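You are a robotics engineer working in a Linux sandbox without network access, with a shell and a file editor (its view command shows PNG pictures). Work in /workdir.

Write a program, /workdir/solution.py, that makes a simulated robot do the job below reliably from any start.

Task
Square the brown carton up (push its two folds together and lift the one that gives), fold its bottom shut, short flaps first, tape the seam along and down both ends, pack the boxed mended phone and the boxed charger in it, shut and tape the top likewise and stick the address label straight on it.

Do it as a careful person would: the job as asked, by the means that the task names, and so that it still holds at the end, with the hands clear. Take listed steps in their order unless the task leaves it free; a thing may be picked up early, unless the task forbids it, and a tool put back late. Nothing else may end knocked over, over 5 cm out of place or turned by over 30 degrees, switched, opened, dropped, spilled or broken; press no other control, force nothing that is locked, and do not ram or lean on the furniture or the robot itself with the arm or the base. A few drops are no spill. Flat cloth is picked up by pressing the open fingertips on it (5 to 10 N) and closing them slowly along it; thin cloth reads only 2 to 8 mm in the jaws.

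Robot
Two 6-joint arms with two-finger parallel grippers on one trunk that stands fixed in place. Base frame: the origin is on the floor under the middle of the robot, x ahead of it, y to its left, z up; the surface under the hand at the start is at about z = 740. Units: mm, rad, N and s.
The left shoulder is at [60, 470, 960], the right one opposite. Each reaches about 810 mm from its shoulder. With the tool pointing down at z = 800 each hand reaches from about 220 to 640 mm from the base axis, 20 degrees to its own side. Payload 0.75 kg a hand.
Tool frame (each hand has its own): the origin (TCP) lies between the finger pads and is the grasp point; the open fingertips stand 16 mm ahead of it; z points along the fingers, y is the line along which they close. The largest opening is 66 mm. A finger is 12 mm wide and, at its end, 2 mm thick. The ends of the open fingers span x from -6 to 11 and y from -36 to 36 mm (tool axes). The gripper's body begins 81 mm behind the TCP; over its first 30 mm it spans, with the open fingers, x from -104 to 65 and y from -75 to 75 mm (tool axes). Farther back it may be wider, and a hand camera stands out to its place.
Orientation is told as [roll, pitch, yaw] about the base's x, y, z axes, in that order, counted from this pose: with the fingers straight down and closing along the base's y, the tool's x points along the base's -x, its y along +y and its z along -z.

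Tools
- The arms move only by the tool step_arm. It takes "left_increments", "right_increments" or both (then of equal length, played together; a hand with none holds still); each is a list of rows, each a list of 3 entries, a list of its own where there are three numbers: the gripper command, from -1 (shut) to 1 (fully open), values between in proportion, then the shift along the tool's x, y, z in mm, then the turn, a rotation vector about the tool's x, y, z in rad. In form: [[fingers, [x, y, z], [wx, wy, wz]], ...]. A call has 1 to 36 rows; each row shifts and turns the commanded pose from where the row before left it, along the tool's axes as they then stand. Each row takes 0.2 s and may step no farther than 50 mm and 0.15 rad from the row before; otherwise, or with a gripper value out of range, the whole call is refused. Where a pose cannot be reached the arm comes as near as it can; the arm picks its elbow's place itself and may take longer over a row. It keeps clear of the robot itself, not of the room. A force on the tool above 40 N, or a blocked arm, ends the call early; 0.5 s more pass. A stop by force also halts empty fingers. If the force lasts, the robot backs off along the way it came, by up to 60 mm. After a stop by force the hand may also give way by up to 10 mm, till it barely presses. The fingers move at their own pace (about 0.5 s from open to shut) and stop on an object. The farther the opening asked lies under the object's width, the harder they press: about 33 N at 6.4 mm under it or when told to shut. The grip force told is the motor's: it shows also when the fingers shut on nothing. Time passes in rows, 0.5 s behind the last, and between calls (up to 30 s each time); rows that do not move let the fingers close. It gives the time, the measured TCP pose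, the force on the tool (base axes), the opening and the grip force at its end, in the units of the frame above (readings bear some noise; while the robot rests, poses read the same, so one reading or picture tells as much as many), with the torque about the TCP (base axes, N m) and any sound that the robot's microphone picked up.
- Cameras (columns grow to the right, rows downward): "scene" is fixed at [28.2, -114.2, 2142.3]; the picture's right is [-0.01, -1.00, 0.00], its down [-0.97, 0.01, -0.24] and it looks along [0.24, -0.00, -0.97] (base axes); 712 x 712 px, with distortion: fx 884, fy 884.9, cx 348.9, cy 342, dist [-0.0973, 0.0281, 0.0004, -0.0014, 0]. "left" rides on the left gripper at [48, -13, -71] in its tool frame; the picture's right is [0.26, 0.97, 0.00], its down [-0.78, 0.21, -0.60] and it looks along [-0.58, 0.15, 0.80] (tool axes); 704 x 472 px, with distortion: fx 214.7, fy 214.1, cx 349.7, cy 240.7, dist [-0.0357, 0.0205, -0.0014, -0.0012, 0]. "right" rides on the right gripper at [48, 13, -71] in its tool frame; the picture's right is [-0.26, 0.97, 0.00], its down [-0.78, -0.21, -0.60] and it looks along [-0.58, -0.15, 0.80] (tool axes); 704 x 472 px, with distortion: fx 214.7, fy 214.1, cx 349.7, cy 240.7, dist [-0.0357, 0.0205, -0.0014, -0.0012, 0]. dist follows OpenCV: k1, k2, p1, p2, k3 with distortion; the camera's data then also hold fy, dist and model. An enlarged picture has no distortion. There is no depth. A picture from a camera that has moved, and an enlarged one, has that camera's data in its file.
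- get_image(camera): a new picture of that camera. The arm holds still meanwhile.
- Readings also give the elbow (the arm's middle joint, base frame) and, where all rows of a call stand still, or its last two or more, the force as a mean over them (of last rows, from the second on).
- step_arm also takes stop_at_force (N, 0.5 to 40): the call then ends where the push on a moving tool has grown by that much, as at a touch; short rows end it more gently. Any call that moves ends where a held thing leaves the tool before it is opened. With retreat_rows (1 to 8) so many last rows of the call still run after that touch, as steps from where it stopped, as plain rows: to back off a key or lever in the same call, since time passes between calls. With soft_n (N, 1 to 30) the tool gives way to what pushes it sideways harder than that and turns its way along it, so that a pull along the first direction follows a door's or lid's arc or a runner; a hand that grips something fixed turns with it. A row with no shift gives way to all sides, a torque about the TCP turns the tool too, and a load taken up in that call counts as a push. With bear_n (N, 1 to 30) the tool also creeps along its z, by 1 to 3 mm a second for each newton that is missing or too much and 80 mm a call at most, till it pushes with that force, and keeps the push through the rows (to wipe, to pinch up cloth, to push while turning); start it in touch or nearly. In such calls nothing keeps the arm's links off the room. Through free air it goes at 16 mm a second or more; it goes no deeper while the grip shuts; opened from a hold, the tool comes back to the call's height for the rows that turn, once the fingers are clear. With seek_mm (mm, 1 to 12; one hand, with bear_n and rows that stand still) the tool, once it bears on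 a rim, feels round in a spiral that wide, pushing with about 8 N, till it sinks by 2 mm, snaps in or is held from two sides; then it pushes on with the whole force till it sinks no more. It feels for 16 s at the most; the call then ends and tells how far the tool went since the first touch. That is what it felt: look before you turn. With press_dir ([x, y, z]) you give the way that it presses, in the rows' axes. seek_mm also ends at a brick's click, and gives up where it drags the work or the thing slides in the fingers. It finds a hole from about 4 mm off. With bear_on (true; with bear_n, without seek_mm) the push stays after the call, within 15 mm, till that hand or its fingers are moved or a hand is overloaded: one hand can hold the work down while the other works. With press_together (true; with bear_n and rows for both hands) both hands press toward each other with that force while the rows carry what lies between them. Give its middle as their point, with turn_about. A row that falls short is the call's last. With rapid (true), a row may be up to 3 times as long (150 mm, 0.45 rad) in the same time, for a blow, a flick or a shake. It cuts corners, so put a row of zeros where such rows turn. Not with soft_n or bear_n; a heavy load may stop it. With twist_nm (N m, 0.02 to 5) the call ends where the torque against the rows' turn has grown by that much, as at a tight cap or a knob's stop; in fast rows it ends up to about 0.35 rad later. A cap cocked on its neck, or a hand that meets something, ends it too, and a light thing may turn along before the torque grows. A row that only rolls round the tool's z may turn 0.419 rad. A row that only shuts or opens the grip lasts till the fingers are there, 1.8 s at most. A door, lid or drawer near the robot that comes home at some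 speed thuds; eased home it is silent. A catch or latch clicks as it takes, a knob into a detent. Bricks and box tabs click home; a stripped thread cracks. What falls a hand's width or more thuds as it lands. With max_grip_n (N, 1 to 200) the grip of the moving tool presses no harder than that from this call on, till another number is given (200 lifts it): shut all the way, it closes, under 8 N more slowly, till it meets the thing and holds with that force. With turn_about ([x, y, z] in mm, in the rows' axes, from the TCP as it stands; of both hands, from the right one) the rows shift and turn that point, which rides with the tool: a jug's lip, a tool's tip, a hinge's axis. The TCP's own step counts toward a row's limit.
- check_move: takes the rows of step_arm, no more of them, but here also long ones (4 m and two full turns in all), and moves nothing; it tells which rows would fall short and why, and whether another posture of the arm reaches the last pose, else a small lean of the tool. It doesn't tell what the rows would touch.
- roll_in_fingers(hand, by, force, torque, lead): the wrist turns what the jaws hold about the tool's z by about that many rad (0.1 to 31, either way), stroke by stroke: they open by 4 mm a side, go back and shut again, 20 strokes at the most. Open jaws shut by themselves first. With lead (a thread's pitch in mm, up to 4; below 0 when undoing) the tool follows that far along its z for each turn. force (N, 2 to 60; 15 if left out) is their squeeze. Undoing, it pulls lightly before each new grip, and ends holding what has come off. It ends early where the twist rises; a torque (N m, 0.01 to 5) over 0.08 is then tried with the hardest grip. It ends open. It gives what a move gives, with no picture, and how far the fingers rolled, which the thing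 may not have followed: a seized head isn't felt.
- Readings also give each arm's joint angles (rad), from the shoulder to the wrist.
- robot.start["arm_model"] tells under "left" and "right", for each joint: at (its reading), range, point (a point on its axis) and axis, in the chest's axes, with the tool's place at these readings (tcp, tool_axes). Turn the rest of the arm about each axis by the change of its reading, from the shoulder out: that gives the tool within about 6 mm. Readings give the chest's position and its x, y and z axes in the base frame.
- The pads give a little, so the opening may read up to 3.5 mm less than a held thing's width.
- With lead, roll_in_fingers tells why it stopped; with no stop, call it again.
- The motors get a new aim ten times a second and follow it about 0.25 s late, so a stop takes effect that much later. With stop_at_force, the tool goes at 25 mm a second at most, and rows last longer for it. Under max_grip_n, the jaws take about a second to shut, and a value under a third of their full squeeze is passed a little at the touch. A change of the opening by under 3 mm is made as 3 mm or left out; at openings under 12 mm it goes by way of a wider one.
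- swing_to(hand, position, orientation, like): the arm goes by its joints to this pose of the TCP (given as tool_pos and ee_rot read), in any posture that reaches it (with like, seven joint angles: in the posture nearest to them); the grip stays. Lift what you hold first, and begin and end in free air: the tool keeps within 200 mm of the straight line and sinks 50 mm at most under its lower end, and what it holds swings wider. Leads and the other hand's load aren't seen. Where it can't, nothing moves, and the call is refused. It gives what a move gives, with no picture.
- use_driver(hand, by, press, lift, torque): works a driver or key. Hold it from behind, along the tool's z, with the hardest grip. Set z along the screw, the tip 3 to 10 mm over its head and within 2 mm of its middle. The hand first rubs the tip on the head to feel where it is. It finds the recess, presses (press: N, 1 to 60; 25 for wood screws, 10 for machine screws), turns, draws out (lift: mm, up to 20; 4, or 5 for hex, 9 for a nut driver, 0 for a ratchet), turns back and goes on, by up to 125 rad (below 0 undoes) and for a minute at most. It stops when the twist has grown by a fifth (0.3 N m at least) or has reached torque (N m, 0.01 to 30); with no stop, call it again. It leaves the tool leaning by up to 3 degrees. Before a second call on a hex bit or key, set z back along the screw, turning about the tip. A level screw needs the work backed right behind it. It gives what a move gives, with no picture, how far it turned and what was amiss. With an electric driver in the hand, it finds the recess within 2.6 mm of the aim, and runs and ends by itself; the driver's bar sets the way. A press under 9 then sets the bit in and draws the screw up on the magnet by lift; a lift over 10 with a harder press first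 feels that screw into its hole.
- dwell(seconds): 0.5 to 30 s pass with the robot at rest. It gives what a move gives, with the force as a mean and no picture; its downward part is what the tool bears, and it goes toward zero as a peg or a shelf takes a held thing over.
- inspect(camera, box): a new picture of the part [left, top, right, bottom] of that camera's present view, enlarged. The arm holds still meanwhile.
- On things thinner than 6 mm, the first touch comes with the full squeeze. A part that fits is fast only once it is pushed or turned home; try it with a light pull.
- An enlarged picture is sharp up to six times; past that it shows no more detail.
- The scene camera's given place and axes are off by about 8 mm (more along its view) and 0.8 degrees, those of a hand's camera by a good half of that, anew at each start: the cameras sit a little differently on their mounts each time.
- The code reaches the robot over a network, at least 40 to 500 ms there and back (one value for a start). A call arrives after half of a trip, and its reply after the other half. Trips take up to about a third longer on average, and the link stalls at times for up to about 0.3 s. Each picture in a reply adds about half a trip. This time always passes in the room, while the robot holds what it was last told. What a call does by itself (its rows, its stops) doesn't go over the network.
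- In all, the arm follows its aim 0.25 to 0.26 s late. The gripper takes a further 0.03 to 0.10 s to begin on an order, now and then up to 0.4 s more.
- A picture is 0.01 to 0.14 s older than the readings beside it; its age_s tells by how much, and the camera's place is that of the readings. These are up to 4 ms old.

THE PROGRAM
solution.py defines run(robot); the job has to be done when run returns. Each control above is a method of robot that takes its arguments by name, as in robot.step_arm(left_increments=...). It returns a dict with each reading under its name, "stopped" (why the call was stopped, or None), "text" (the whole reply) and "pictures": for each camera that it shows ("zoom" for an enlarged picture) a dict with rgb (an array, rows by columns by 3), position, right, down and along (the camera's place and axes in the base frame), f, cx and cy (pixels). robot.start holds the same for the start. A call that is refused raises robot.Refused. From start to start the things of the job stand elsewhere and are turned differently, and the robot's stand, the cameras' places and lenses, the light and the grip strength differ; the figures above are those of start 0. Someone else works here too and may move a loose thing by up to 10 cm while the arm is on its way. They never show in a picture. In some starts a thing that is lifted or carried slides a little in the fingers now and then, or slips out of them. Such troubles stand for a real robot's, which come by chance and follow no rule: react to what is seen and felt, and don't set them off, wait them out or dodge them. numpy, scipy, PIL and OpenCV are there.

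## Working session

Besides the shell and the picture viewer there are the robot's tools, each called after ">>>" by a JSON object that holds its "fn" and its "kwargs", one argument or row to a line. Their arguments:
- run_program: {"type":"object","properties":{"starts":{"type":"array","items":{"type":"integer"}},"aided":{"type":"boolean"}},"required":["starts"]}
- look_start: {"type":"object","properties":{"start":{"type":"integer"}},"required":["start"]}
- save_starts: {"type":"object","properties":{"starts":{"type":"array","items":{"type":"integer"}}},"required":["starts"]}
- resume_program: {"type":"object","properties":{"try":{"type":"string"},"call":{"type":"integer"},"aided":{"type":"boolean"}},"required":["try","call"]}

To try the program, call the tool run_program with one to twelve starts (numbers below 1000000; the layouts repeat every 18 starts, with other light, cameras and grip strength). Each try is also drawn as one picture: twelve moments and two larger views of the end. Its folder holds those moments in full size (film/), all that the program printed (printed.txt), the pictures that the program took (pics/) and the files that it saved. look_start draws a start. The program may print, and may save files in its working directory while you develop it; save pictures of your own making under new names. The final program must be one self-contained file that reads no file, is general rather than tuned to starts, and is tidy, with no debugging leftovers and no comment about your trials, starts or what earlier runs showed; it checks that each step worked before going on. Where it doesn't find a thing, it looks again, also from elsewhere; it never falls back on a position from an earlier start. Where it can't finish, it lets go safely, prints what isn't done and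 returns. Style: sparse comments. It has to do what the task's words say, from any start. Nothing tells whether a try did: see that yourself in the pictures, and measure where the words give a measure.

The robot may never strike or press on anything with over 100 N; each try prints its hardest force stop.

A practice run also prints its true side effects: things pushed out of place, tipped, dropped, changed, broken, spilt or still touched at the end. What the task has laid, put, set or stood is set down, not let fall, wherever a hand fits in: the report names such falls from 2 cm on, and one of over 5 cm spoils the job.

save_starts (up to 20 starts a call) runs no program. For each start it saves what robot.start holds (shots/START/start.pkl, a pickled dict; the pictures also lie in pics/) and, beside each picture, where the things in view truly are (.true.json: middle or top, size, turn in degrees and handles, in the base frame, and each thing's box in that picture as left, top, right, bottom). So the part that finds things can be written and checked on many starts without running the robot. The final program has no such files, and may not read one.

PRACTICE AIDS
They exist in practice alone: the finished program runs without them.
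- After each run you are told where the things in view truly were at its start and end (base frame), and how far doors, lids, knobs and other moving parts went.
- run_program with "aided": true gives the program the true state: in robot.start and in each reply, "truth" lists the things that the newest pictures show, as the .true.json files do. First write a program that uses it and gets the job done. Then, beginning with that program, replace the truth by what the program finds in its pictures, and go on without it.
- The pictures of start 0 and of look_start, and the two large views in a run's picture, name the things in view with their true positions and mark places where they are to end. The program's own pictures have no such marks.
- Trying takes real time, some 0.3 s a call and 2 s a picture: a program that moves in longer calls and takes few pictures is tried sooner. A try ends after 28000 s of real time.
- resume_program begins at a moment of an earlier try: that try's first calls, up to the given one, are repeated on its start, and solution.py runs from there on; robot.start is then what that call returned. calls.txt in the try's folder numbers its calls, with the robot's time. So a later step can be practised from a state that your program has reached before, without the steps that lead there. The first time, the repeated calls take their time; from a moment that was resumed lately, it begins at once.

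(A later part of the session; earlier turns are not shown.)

View /workdir/pics/all0.png

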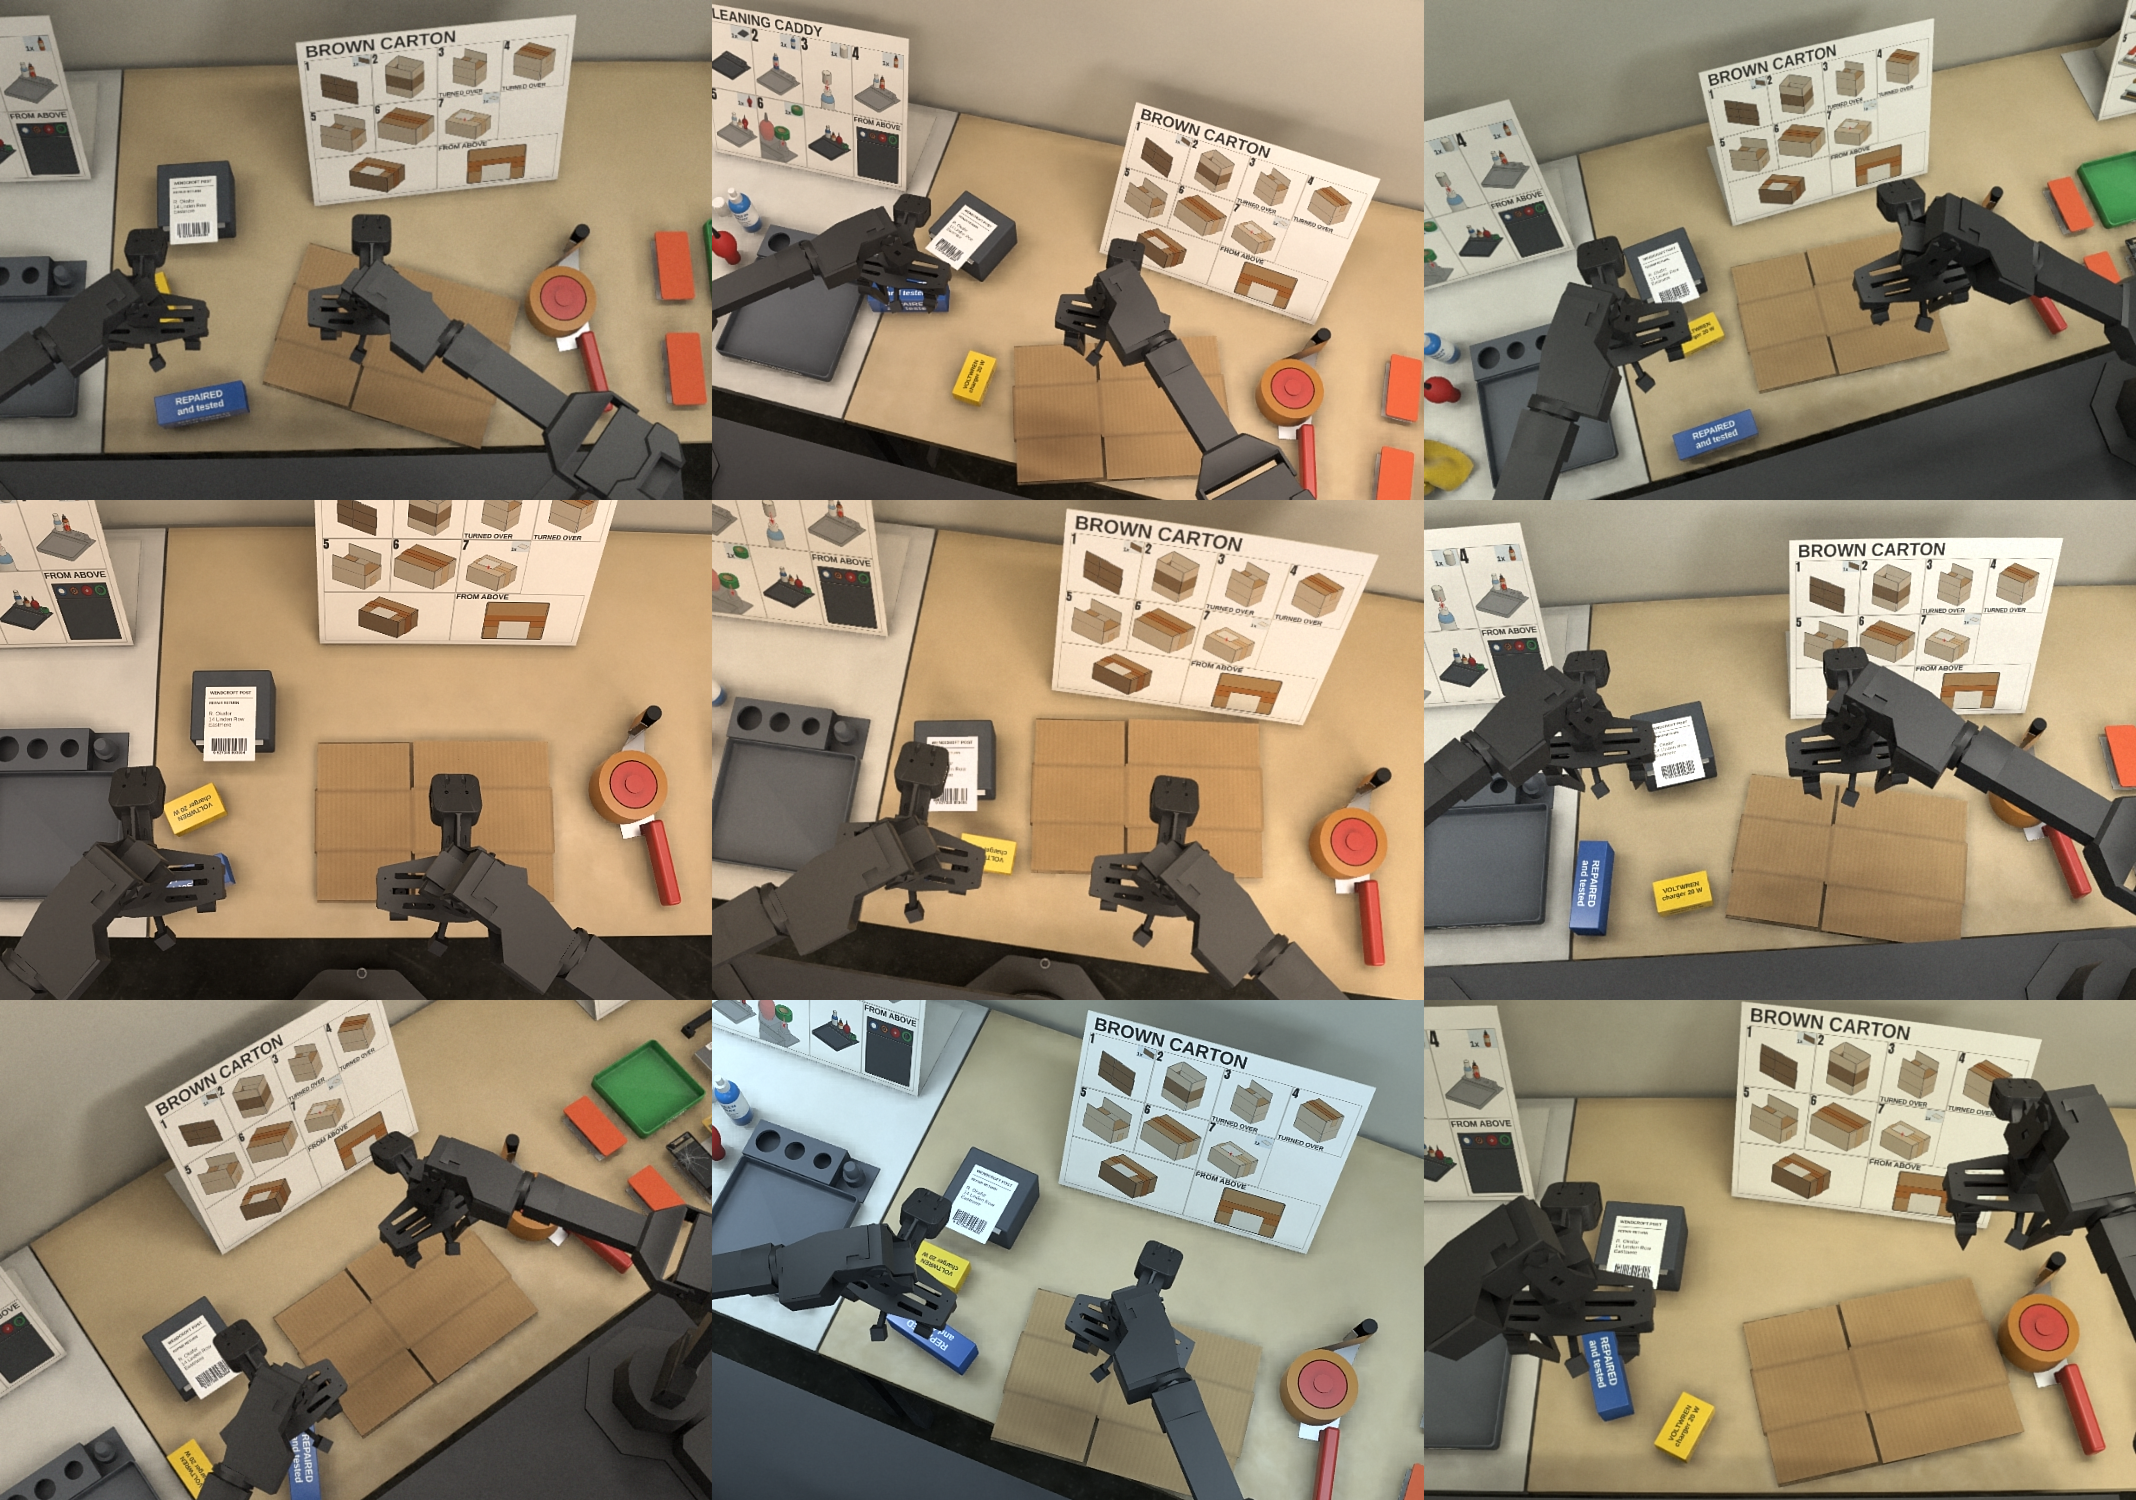

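View /workdir/pics/all1.png

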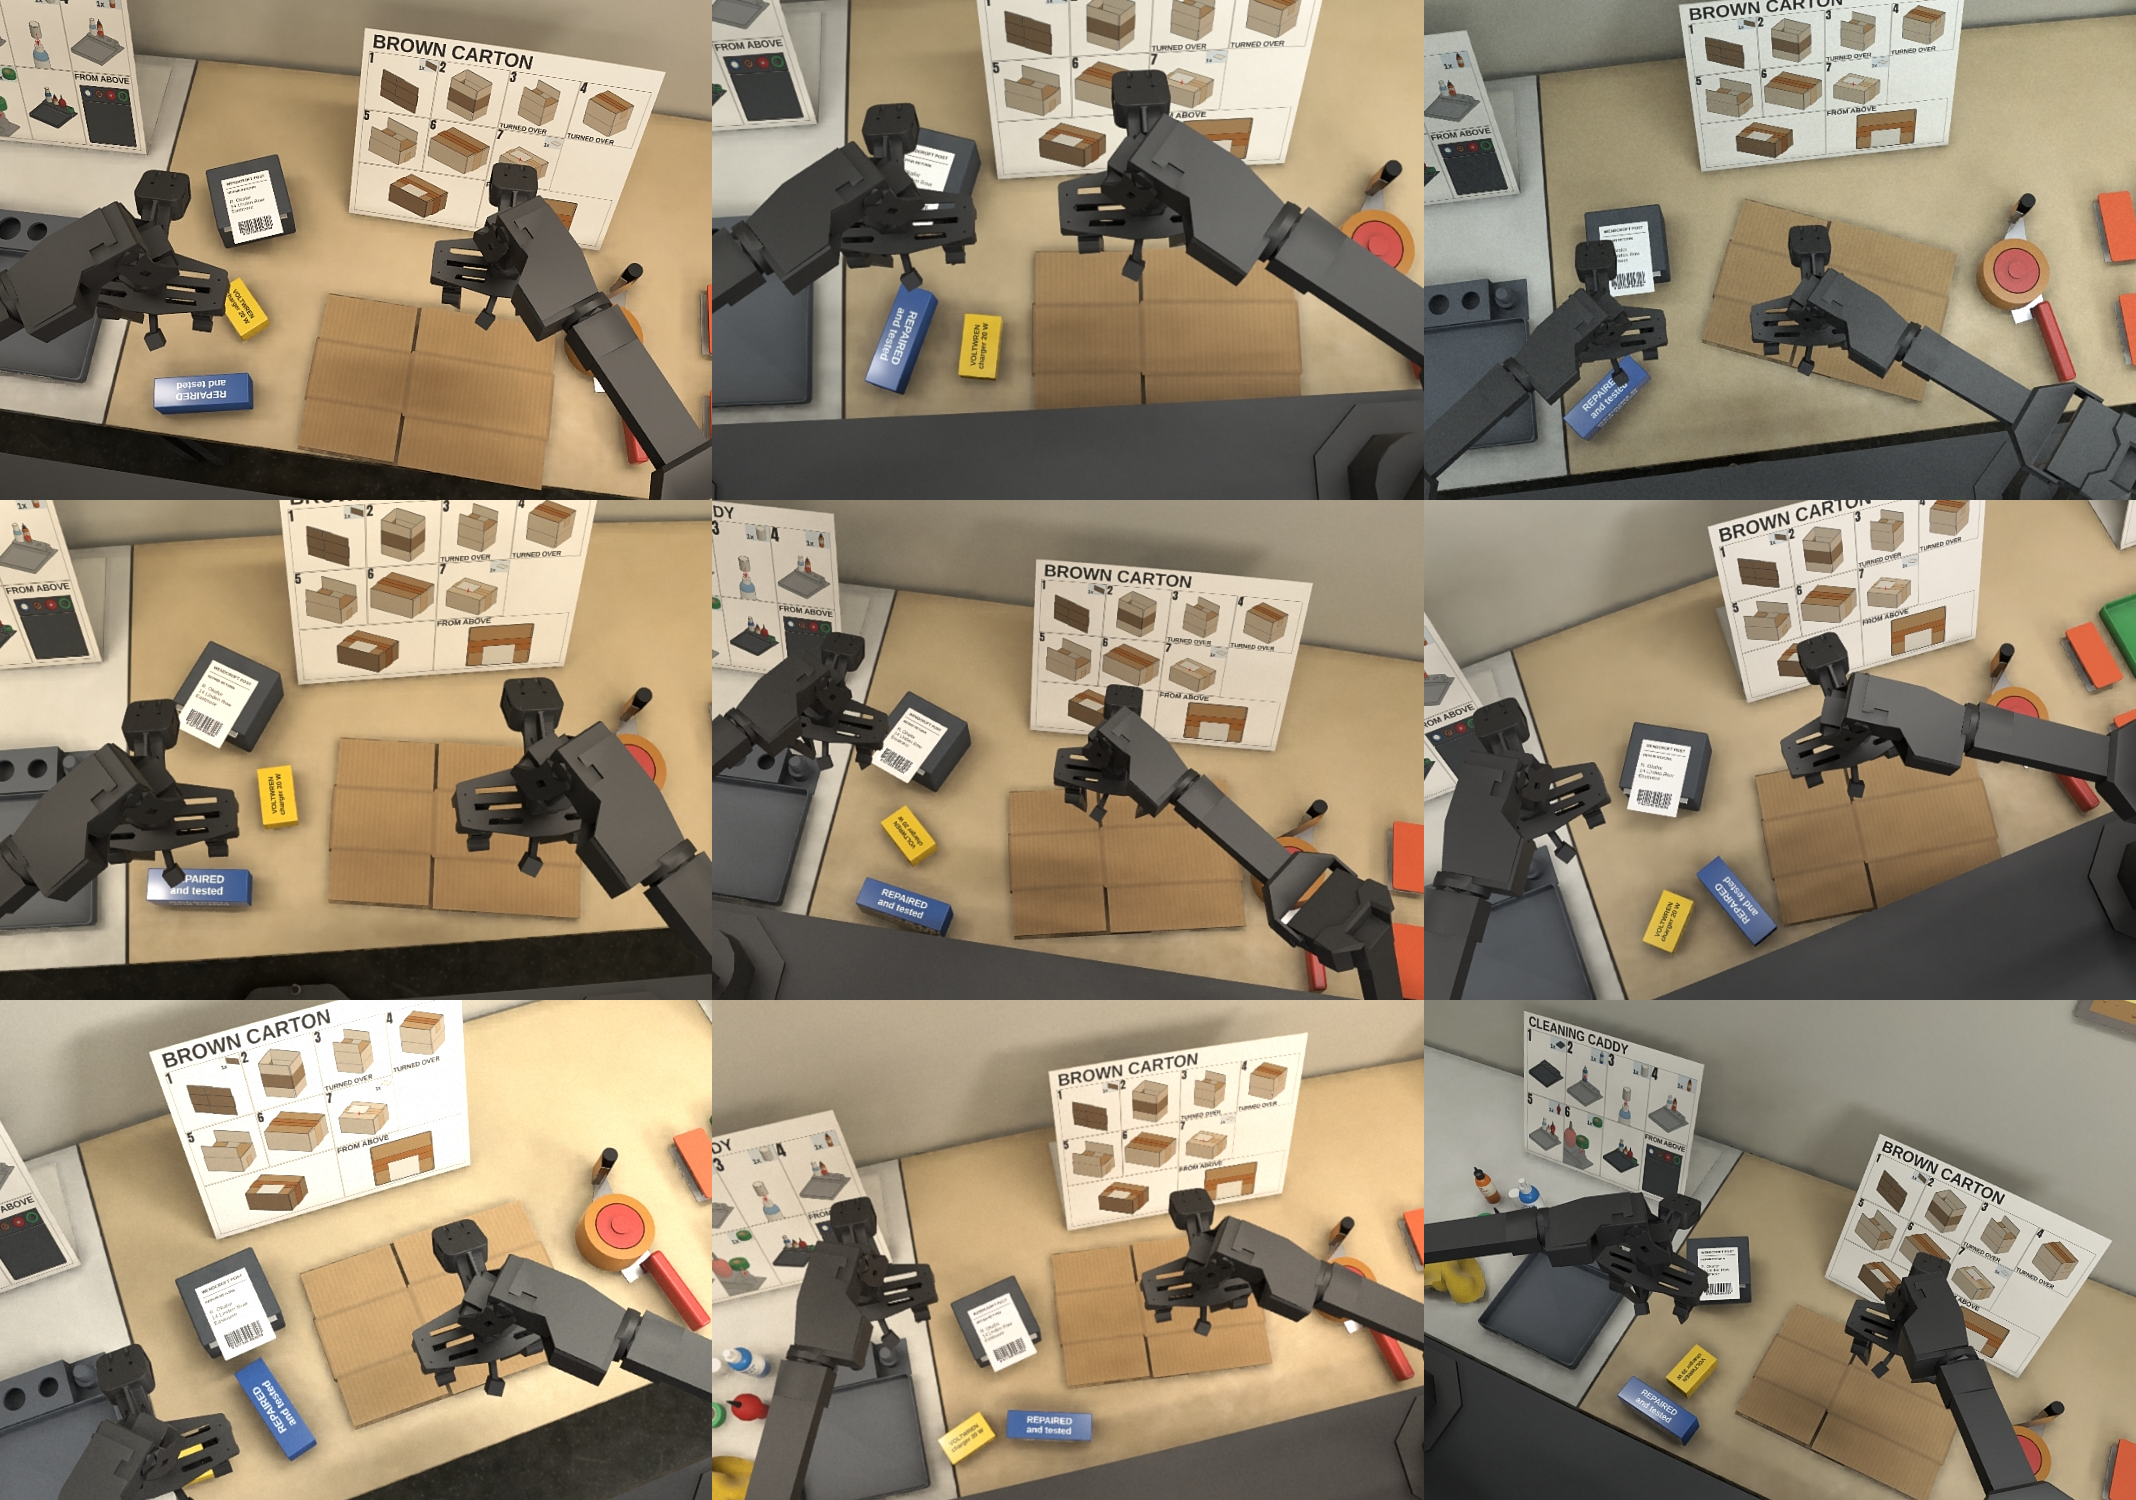

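```bash
cd /workdir; cat > solution.py <<'EOF'
import numpy as np, json
from scipy.spatial.transform import Rotation as Rot
from PIL import Image
R0=np.diag([-1.,1,-1])
def toR(e): return Rot.from_euler('xyz',e).as_matrix()@R0
def toE(R): return Rot.from_matrix(R@R0).as_euler('xyz')
def run(robot):
    s=robot.start
    r=robot.swing_to(hand='left',position=[250,400,1150],orientation=[0,0,0]); print(r['text'])
    r=robot.swing_to(hand='right',position=[150,-250,1150],orientation=[0,0,0]); print(r['text'])
    r=robot.get_image(camera='scene'); print(r['text'])
    print(json.dumps(r.get('truth')))
    for box in ([300,0,460,160],[440,0,600,160],[570,195,700,325],[570,290,700,420],[170,160,300,290],[300,230,440,370]):
        r=robot.inspect(camera='scene',box=box); print(r['text'], {k:v for k,v in r['pictures']['zoom'].items() if k!='rgb'}, r['pictures']['zoom']['rgb'].shape)
    def go(h,p,e):
        try:
            r=robot.swing_to(hand=h,position=p,orientation=e); print(r['text'])
        except robot.Refused as ex: print('refused',ex)
    go('right',[520,-100,1000],[0,-0.9,0])
    robot.get_image(camera='right')
    go('right',[400,-420,950],[0,0,0])
    r=robot.get_image(camera='right')
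    go('right',[560,-380,880],[0,0,0])
    r=robot.get_image(camera='right')
    go('right',[480,-300,850],[0,0,-1.57])
    r=robot.get_image(camera='right')
    go('left',[520,200,900],[0,0,0])
    r=robot.get_image(camera='left')
EOF
```

```text
(no output)
```

>>> {"fn": "run_program", "kwargs": {
  "starts": [3],
  "aided": true
}}

```text
start 3: the program ran to its end; ended at 17 s after 19 calls; force stops 0; side effects: none; picture: runs/002_start3/film.png
truly, at the start (base frame, mm): brown carton middle [480.0, -30.0, 742.0], turned -90.0 degrees; boxed mended phone middle [381.0, 276.0, 765.0], turned -71.0 degrees; brown carton inside top [435.0, -30.0, 818.0], turned -90.0 degrees; boxed charger middle [496.0, 266.0, 755.0], turned 115.0 degrees; address label middle [615.0, 205.0, 815.0], turned -90.0 degrees; brown carton front bottom flap middle [391.0, -30.0, 742.0], turned to 0.0 degrees (shut 90.0, open 0.0); brown carton left bottom flap middle [395.0, 5.0, 748.0], turned to 0.0 degrees (shut 90.0, open 0.0); brown carton back bottom flap middle [391.0, -180.0, 751.0], turned to 0.0 degrees (shut 90.0, open 0.0); brown carton left wall middle [480.0, 5.0, 748.0], turned to 2.0 degrees (shut 90.0, open 0.0); brown carton back wall middle [480.0, -180.0, 751.0], turned to 178.0 degrees (shut 90.0, open 0.0); brown carton left top flap middle [565.0, 5.0, 748.0], turned to 0.0 degrees (shut 90.0, open 0.0); brown carton front top flap middle [569.0, -30.0, 742.0], turned to 0.0 degrees (shut 90.0, open 0.0); brown carton back top flap middle [569.0, -180.0, 751.0], turned to 0.0 degrees (shut 90.0, open 0.0); label feeder middle [641.0, 205.0, 777.0], turned -90.0 degrees; grey caddy middle [491.0, 490.0, 764.0], turned -90.0 degrees
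truly, at the end (base frame, mm): brown carton middle [480.0, -30.0, 742.0], turned -90.0 degrees; boxed mended phone middle [381.0, 276.0, 765.0], turned -71.0 degrees; brown carton inside top [435.0, -30.0, 818.0], turned -90.0 degrees; boxed charger middle [496.0, 266.0, 755.0], turned 115.0 degrees; address label middle [615.0, 205.0, 815.0], turned -90.0 degrees; red tape gun middle [494.0, -421.0, 769.0], turned 10.0 degrees; brown carton back wall middle [480.0, -180.0, 751.0], turned to 178.0 degrees (shut 90.0, open 0.0); brown carton back bottom flap middle [391.0, -180.0, 751.0], turned to 0.0 degrees (shut 90.0, open 0.0); label feeder middle [641.0, 205.0, 777.0], turned -90.0 degrees; brown carton back top flap middle [569.0, -180.0, 751.0], turned to 0.0 degrees (shut 90.0, open 0.0); brown carton left wall middle [480.0, 5.0, 748.0], turned to 2.0 degrees (shut 90.0, open 0.0); brown carton left top flap middle [565.0, 5.0, 748.0], turned to 0.0 degrees (shut 90.0, open 0.0); brown carton left bottom flap middle [395.0, 5.0, 748.0], turned to 0.0 degrees (shut 90.0, open 0.0); brown carton front top flap middle [569.0, -30.0, 742.0], turned to 0.0 degrees (shut 90.0, open 0.0); brown carton front bottom flap middle [391.0, -30.0, 742.0], turned to 0.0 degrees (shut 90.0, open 0.0); orange press pad middle [415.0, -604.0, 767.0], turned -90.0 degrees
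truly, parts that move: brown carton front bottom flap turns from 90 (shut) to 0 (open) degrees: 0 at the start, 0 to 0 on the way, 0 at the end; brown carton left bottom flap turns from 90 (shut) to 0 (open) degrees: 0 at the start, 0 to 0 on the way, 0 at the end; brown carton back bottom flap turns from 90 (shut) to 0 (open) degrees: 0 at the start, 0 to 0 on the way, 0 at the end; brown carton left wall turns from 90 (shut) to 0 (open) degrees: 2 at the start, 2 to 2 on the way, 2 at the end; brown carton back wall turns from 90 (shut) to 0 (open) degrees: 178 at the start, 178 to 178 on the way, 178 at the end; brown carton left top flap turns from 90 (shut) to 0 (open) degrees: 0 at the start, 0 to 0 on the way, 0 at the end; brown carton front top flap turns from 90 (shut) to 0 (open) degrees: 0 at the start, 0 to 0 on the way, 0 at the end; brown carton back top flap turns from 90 (shut) to 0 (open) degrees: 0 at the start, 0 to 0 on the way, 0 at the end
]
right_ee_rot: [-0.009, 0.028, 0.002]
right_contact_force: [5.9, 0.4, -1.0]
right_ft_torque: [0.0, -0.19, 0.0]
right_finger_gap: 65.9
right_gripper_force: 0.1
right_joint angles: [0.152, 0.051, 0.0, 1.923, -0.005, 1.197, 0.15]
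right_elbow: [134.0, -458.9, 1257.1]
chest position: [-0.2, -0.1, 960.0]
chest axes: [[1.0, -0.0001, 0.0], [0.0001, 1.0, 0.0], [0.0, 0.0, 1.0]]
clock: 11.7
left_tool_pos: [253.2, 399.1, 1146.1]
left_ee_rot: [0.007, 0.017, 0.005]
left_contact_force: [2.4, -1.9, 1.2]
left_ft_torque: [0.02, -0.06, 0.02]
left_finger_gap: 65.9
left_gripper_force: 0.2
left_joint angles: [0.351, -0.449, 0.0, 1.717, 0.0, 1.894, 0.356]
left_elbow: [-12.1, 496.0, 1255.9]
right_tool_pos: [556.4, -382.5, 874.3]
right_ee_rot: [-0.005, 0.016, 0.002]
right_contact_force: [-6.9, -1.3, 0.7]
right_ft_torque: [-0.02, -0.17, 0.03]
right_finger_gap: 65.9
right_gripper_force: 0.1
right_joint angles: [0.175, 0.621, 0.0, 1.272, -0.002, 1.265, 0.173]
right_elbow: [280.0, -430.9, 1169.0]
chest position: [-0.2, -0.1, 960.0]
chest axes: [[1.0, 0.0, 0.0], [0.0, 1.0, 0.0], [0.0, 0.0, 1.0]]
clock: 14.2
left_tool_pos: [253.0, 399.2, 1146.0]
left_ee_rot: [0.007, 0.019, 0.006]
left_contact_force: [1.8, -0.9, 1.1]
left_ft_torque: [0.03, -0.05, 0.01]
left_finger_gap: 65.9
left_gripper_force: 0.1
left_joint angles: [0.351, -0.45, 0.0, 1.717, 0.0, 1.894, 0.356]
left_elbow: [-12.1, 496.0, 1255.9]
right_tool_pos: [475.8, -304.0, 830.6]
right_ee_rot: [-0.044, -0.014, -1.566]
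right_contact_force: [7.1, 2.2, -1.9]
right_ft_torque: [-0.1, 0.12, 0.05]
right_finger_gap: 65.9
right_gripper_force: 0.1
right_joint angles: [0.379, 0.527, 0.0, 1.6, 0.003, 1.059, 1.943]
right_elbow: [247.9, -395.0, 1189.0]
chest position: [-0.2, -0.1, 960.0]
chest axes: [[1.0, 0.0, 0.0], [0.0, 1.0, 0.0], [0.0, 0.0, 1.0]]
clock: 16.7
left_tool_pos: [516.0, 204.0, 892.6]
left_ee_rot: [0.012, 0.023, -0.002]
left_contact_force: [-7.5, 3.9, -0.7]
left_ft_torque: [0.08, 0.13, -0.01]
left_finger_gap: 65.9
left_gripper_force: 0.1
left_joint angles: [0.527, 0.7, 0.0, 1.068, 0.002, 1.4, 0.525]
left_elbow: [265.9, 350.1, 1151.0]
right_tool_pos: [475.4, -303.8, 830.8]
right_ee_rot: [-0.044, -0.014, -1.568]
right_contact_force: [5.0, 2.0, -1.3]
right_ft_torque: [-0.06, 0.12, 0.05]
right_finger_gap: 65.9
right_gripper_force: 0.1
right_joint angles: [0.379, 0.527, 0.0, 1.604, 0.003, 1.058, 1.944]
right_elbow: [247.9, -395.0, 1189.0]
chest position: [-0.2, -0.1, 960.0]
chest axes: [[1.0, 0.0, 0.0], [0.0, 1.0, 0.0], [0.0, 0.0, 1.0]]
```

```bash
cd /workdir; ls runs/002_start3 runs/002_start3/*/; cat runs/002_start3/calls.txt; grep -v -E "^(left|right|chest)" runs/002_start3/printed.txt | cut -c1-1500
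```

```text
runs/002_start3:
calls.txt
film
film.png
pics
printed.txt
solution.py

runs/002_start3/film/:
00_0s.png
01_0s.png
02_3s.png
03_3s.png
04_3s.png
05_10s.png
06_10s.png
07_17s.png
08_17s.png
09_17s.png
10_17s.png
11_17s.png

runs/002_start3/pics/:
000_left.json
000_left.png
000_right.json
000_right.png
000_scene.json
000_scene.png
003_scene.json
003_scene.png
004_zoom.json
004_zoom.png
005_zoom.json
005_zoom.png
006_zoom.json
006_zoom.png
007_zoom.json
007_zoom.png
008_zoom.json
008_zoom.png
009_zoom.json
009_zoom.png
011_right.json
011_right.png
014_right.json
014_right.png
016_right.json
016_right.png
018_right.json
018_right.png
021_left.json
021_left.png
1 1.4 s swing_to
2 3.3 s swing_to
3 3.5 s get_image
4 3.8 s inspect
5 4.1 s inspect
6 4.4 s inspect
7 4.8 s inspect
8 5.1 s inspect
9 5.4 s inspect
10 7.5 s swing_to
11 7.7 s get_image
12 9.7 s swing_to
13 9.9 s get_image
14 11.7 s swing_to
15 11.9 s get_image
16 14.2 s swing_to
17 14.4 s get_image
18 16.7 s swing_to
19 16.9 s get_image
clock: 1.4
clock: 3.3
taken
[{"name": "brown carton", "centre": [480.0, -30.0, 742.0], "size": [220.0, 101.0, 4.0], "yaw": -90.0, "tilt": 0, "foot_top_z": [740.0, 743.0]}, {"name": "boxed mended phone", "centre": [381.0, 276.0, 765.0], "size": [140.0, 45.0, 50.0], "yaw": -71.0, "tilt": 0, "foot_top_z": [740.0, 790.0]}, {"name": "brown carton inside", "top": [435.0, -30.0, 818.0], "size": [208.0, 138.0], "yaw": -90.0}, {"name": "boxed charger", "centre": [496.0, 266.0, 755.0], "size": [85.0, 50.0, 30.0], "yaw": 115.0, "tilt": 0, "foot_top_z": [740.0, 770.0]}, {"name": "address label", "centre": [615.0, 205.0, 815.0], "size": [76.0, 114.0, 0.0], "yaw": -90.0, "tilt": 0, "foot_top_z": [814.0, 816.0]}]
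4.24 times; it has an f, cx and cy of its own {'position': array([ 298. ,   25.3, 1812.3]), 'right': array([-0.0077, -1.    ,  0.    ]), 'down': array([-0.9891,  0.0076, -0.1472]), 'along': array([ 0.1472, -0.0011, -0.9891]), 'f': 2953.3, 'cx': 218.9, 'cy': 1489.2, 'age_s': 0.089} (712, 712, 3)
4.16 times; it has an f, cx and cy of its own {'position': array([ 298. ,   25.3, 1812.3]), 'right': array([-0.0077, -1.    ,  0.    ]), 'down': array([-0.9891,  0.0076, -0.1472]), 'along': array([ 0.1472, -0.0011, -0.9891]), 'f': 2895.6, 'cx': -378.2, 'cy': 1475.5, 'age_s': 0.077} (712, 712, 3)
5.14 times; it has an f, cx and cy of its own {'position': array([ 298. ,   25.3, 1812.3]), 'right': array([-0.0077, -1.    ,  0.    ]), 'down': array([-0.9891,  0.0076, -0.1472]), 'along': array([ 0.1472, -0.0011, -0.9891]), 'f': 3574.6, 'cx': -1148.8, 'cy': 789.3, 'age_s': 0.064} (712, 712, 3)
5.18 times; it has an f, cx and cy of its own {'position': array([ 298. ,   25.3, 1812.3]), 'right': array([-0.0077, -1.    ,  0.    ]), 'down': array([-0.9891,  0.0076, -0.1472]), 'along': array([ 0.1472, -0.0011, -0.9891]), 'f': 3606.6, 'cx': -1159.2, 'cy': 286.9, 'age_s': 0.061} (712, 712, 3)
5.39 times; it has an f, cx and cy of its own {'position': array([ 298. ,   25.3, 1812.3]), 'right': array([-0.0077, -1.    ,  0.    ]), 'down': array([-0.9891,  0.0076, -0.1472]), 'along': array([ 0.1472, -0.0011, -0.9891]), 'f': 3748.0, 'cx': 975.2, 'cy': 992.0, 'age_s': 0.049} (712, 712, 3)
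5.06 times; it has an f, cx and cy of its own {'position': array([ 298. ,   25.3, 1812.3]), 'right': array([-0.0077, -1.    ,  0.    ]), 'down': array([-0.9891,  0.0076, -0.1472]), 'along': array([ 0.1472, -0.0011, -0.9891]), 'f': 3523.3, 'cx': 248.1, 'cy': 569.6, 'age_s': 0.092} (712, 712, 3)
clock: 7.5
clock: 9.7
clock: 11.7
clock: 14.2
clock: 16.7
```

View /workdir/runs/002_start3/film.png

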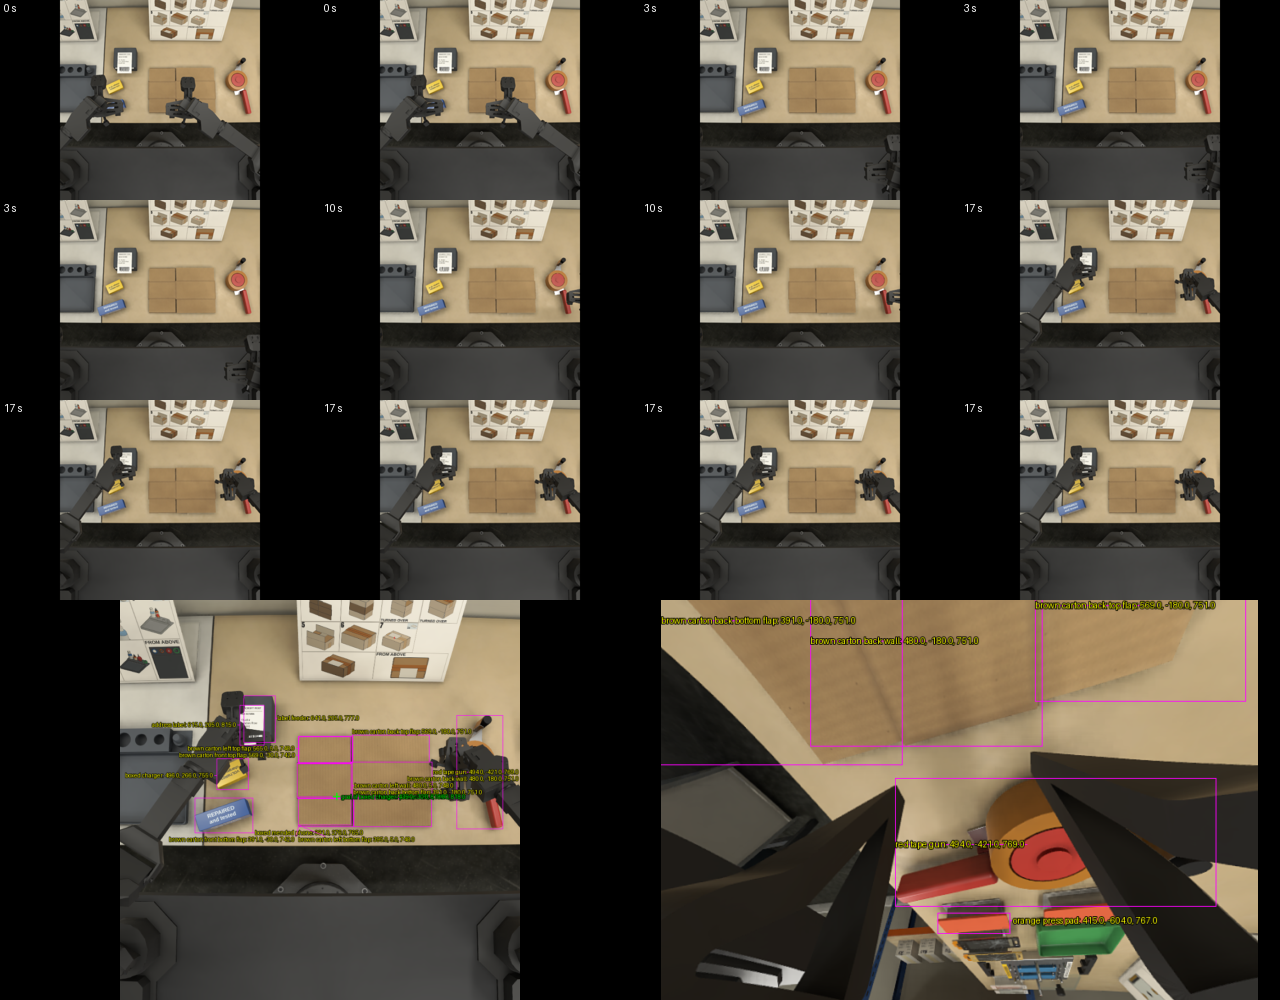

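```bash
cd /workdir; cat > mont.py <<'EOF'
import sys
from PIL import Image, ImageDraw
def mont(files,out,cols=2,scale=1.0):
    ims=[Image.open(f).convert('RGB') for f in files]
    ims=[i.resize((int(i.width*scale),int(i.height*scale)),Image.LANCZOS) for i in ims]
    w=max(i.width for i in ims);h=max(i.height for i in ims)
    rows=(len(ims)+cols-1)//cols
    W=Image.new('RGB',(w*cols,h*rows))
    for k,(i,f) in enumerate(zip(ims,files)):
        W.paste(i,((k%cols)*w,(k//cols)*h))
        ImageDraw.Draw(W).text(((k%cols)*w+3,(k//cols)*h+3),f.split('/')[-1],fill=(255,255,0))
    W.save(out)
if __name__=='__main__':
    mont(sys.argv[3:],'/workdir/pics/m.png',int(sys.argv[1]),float(sys.argv[2]))
EOF
python3 mont.py 3 1 runs/002_start3/pics/00[4-9]_zoom.png; cp pics/m.png pics/m1.png;  python3 mont.py 2 1.3 runs/002_start3/pics/0{11,14,16}_right.png runs/002_start3/pics/021_left.png
```

```text
(no output)
```

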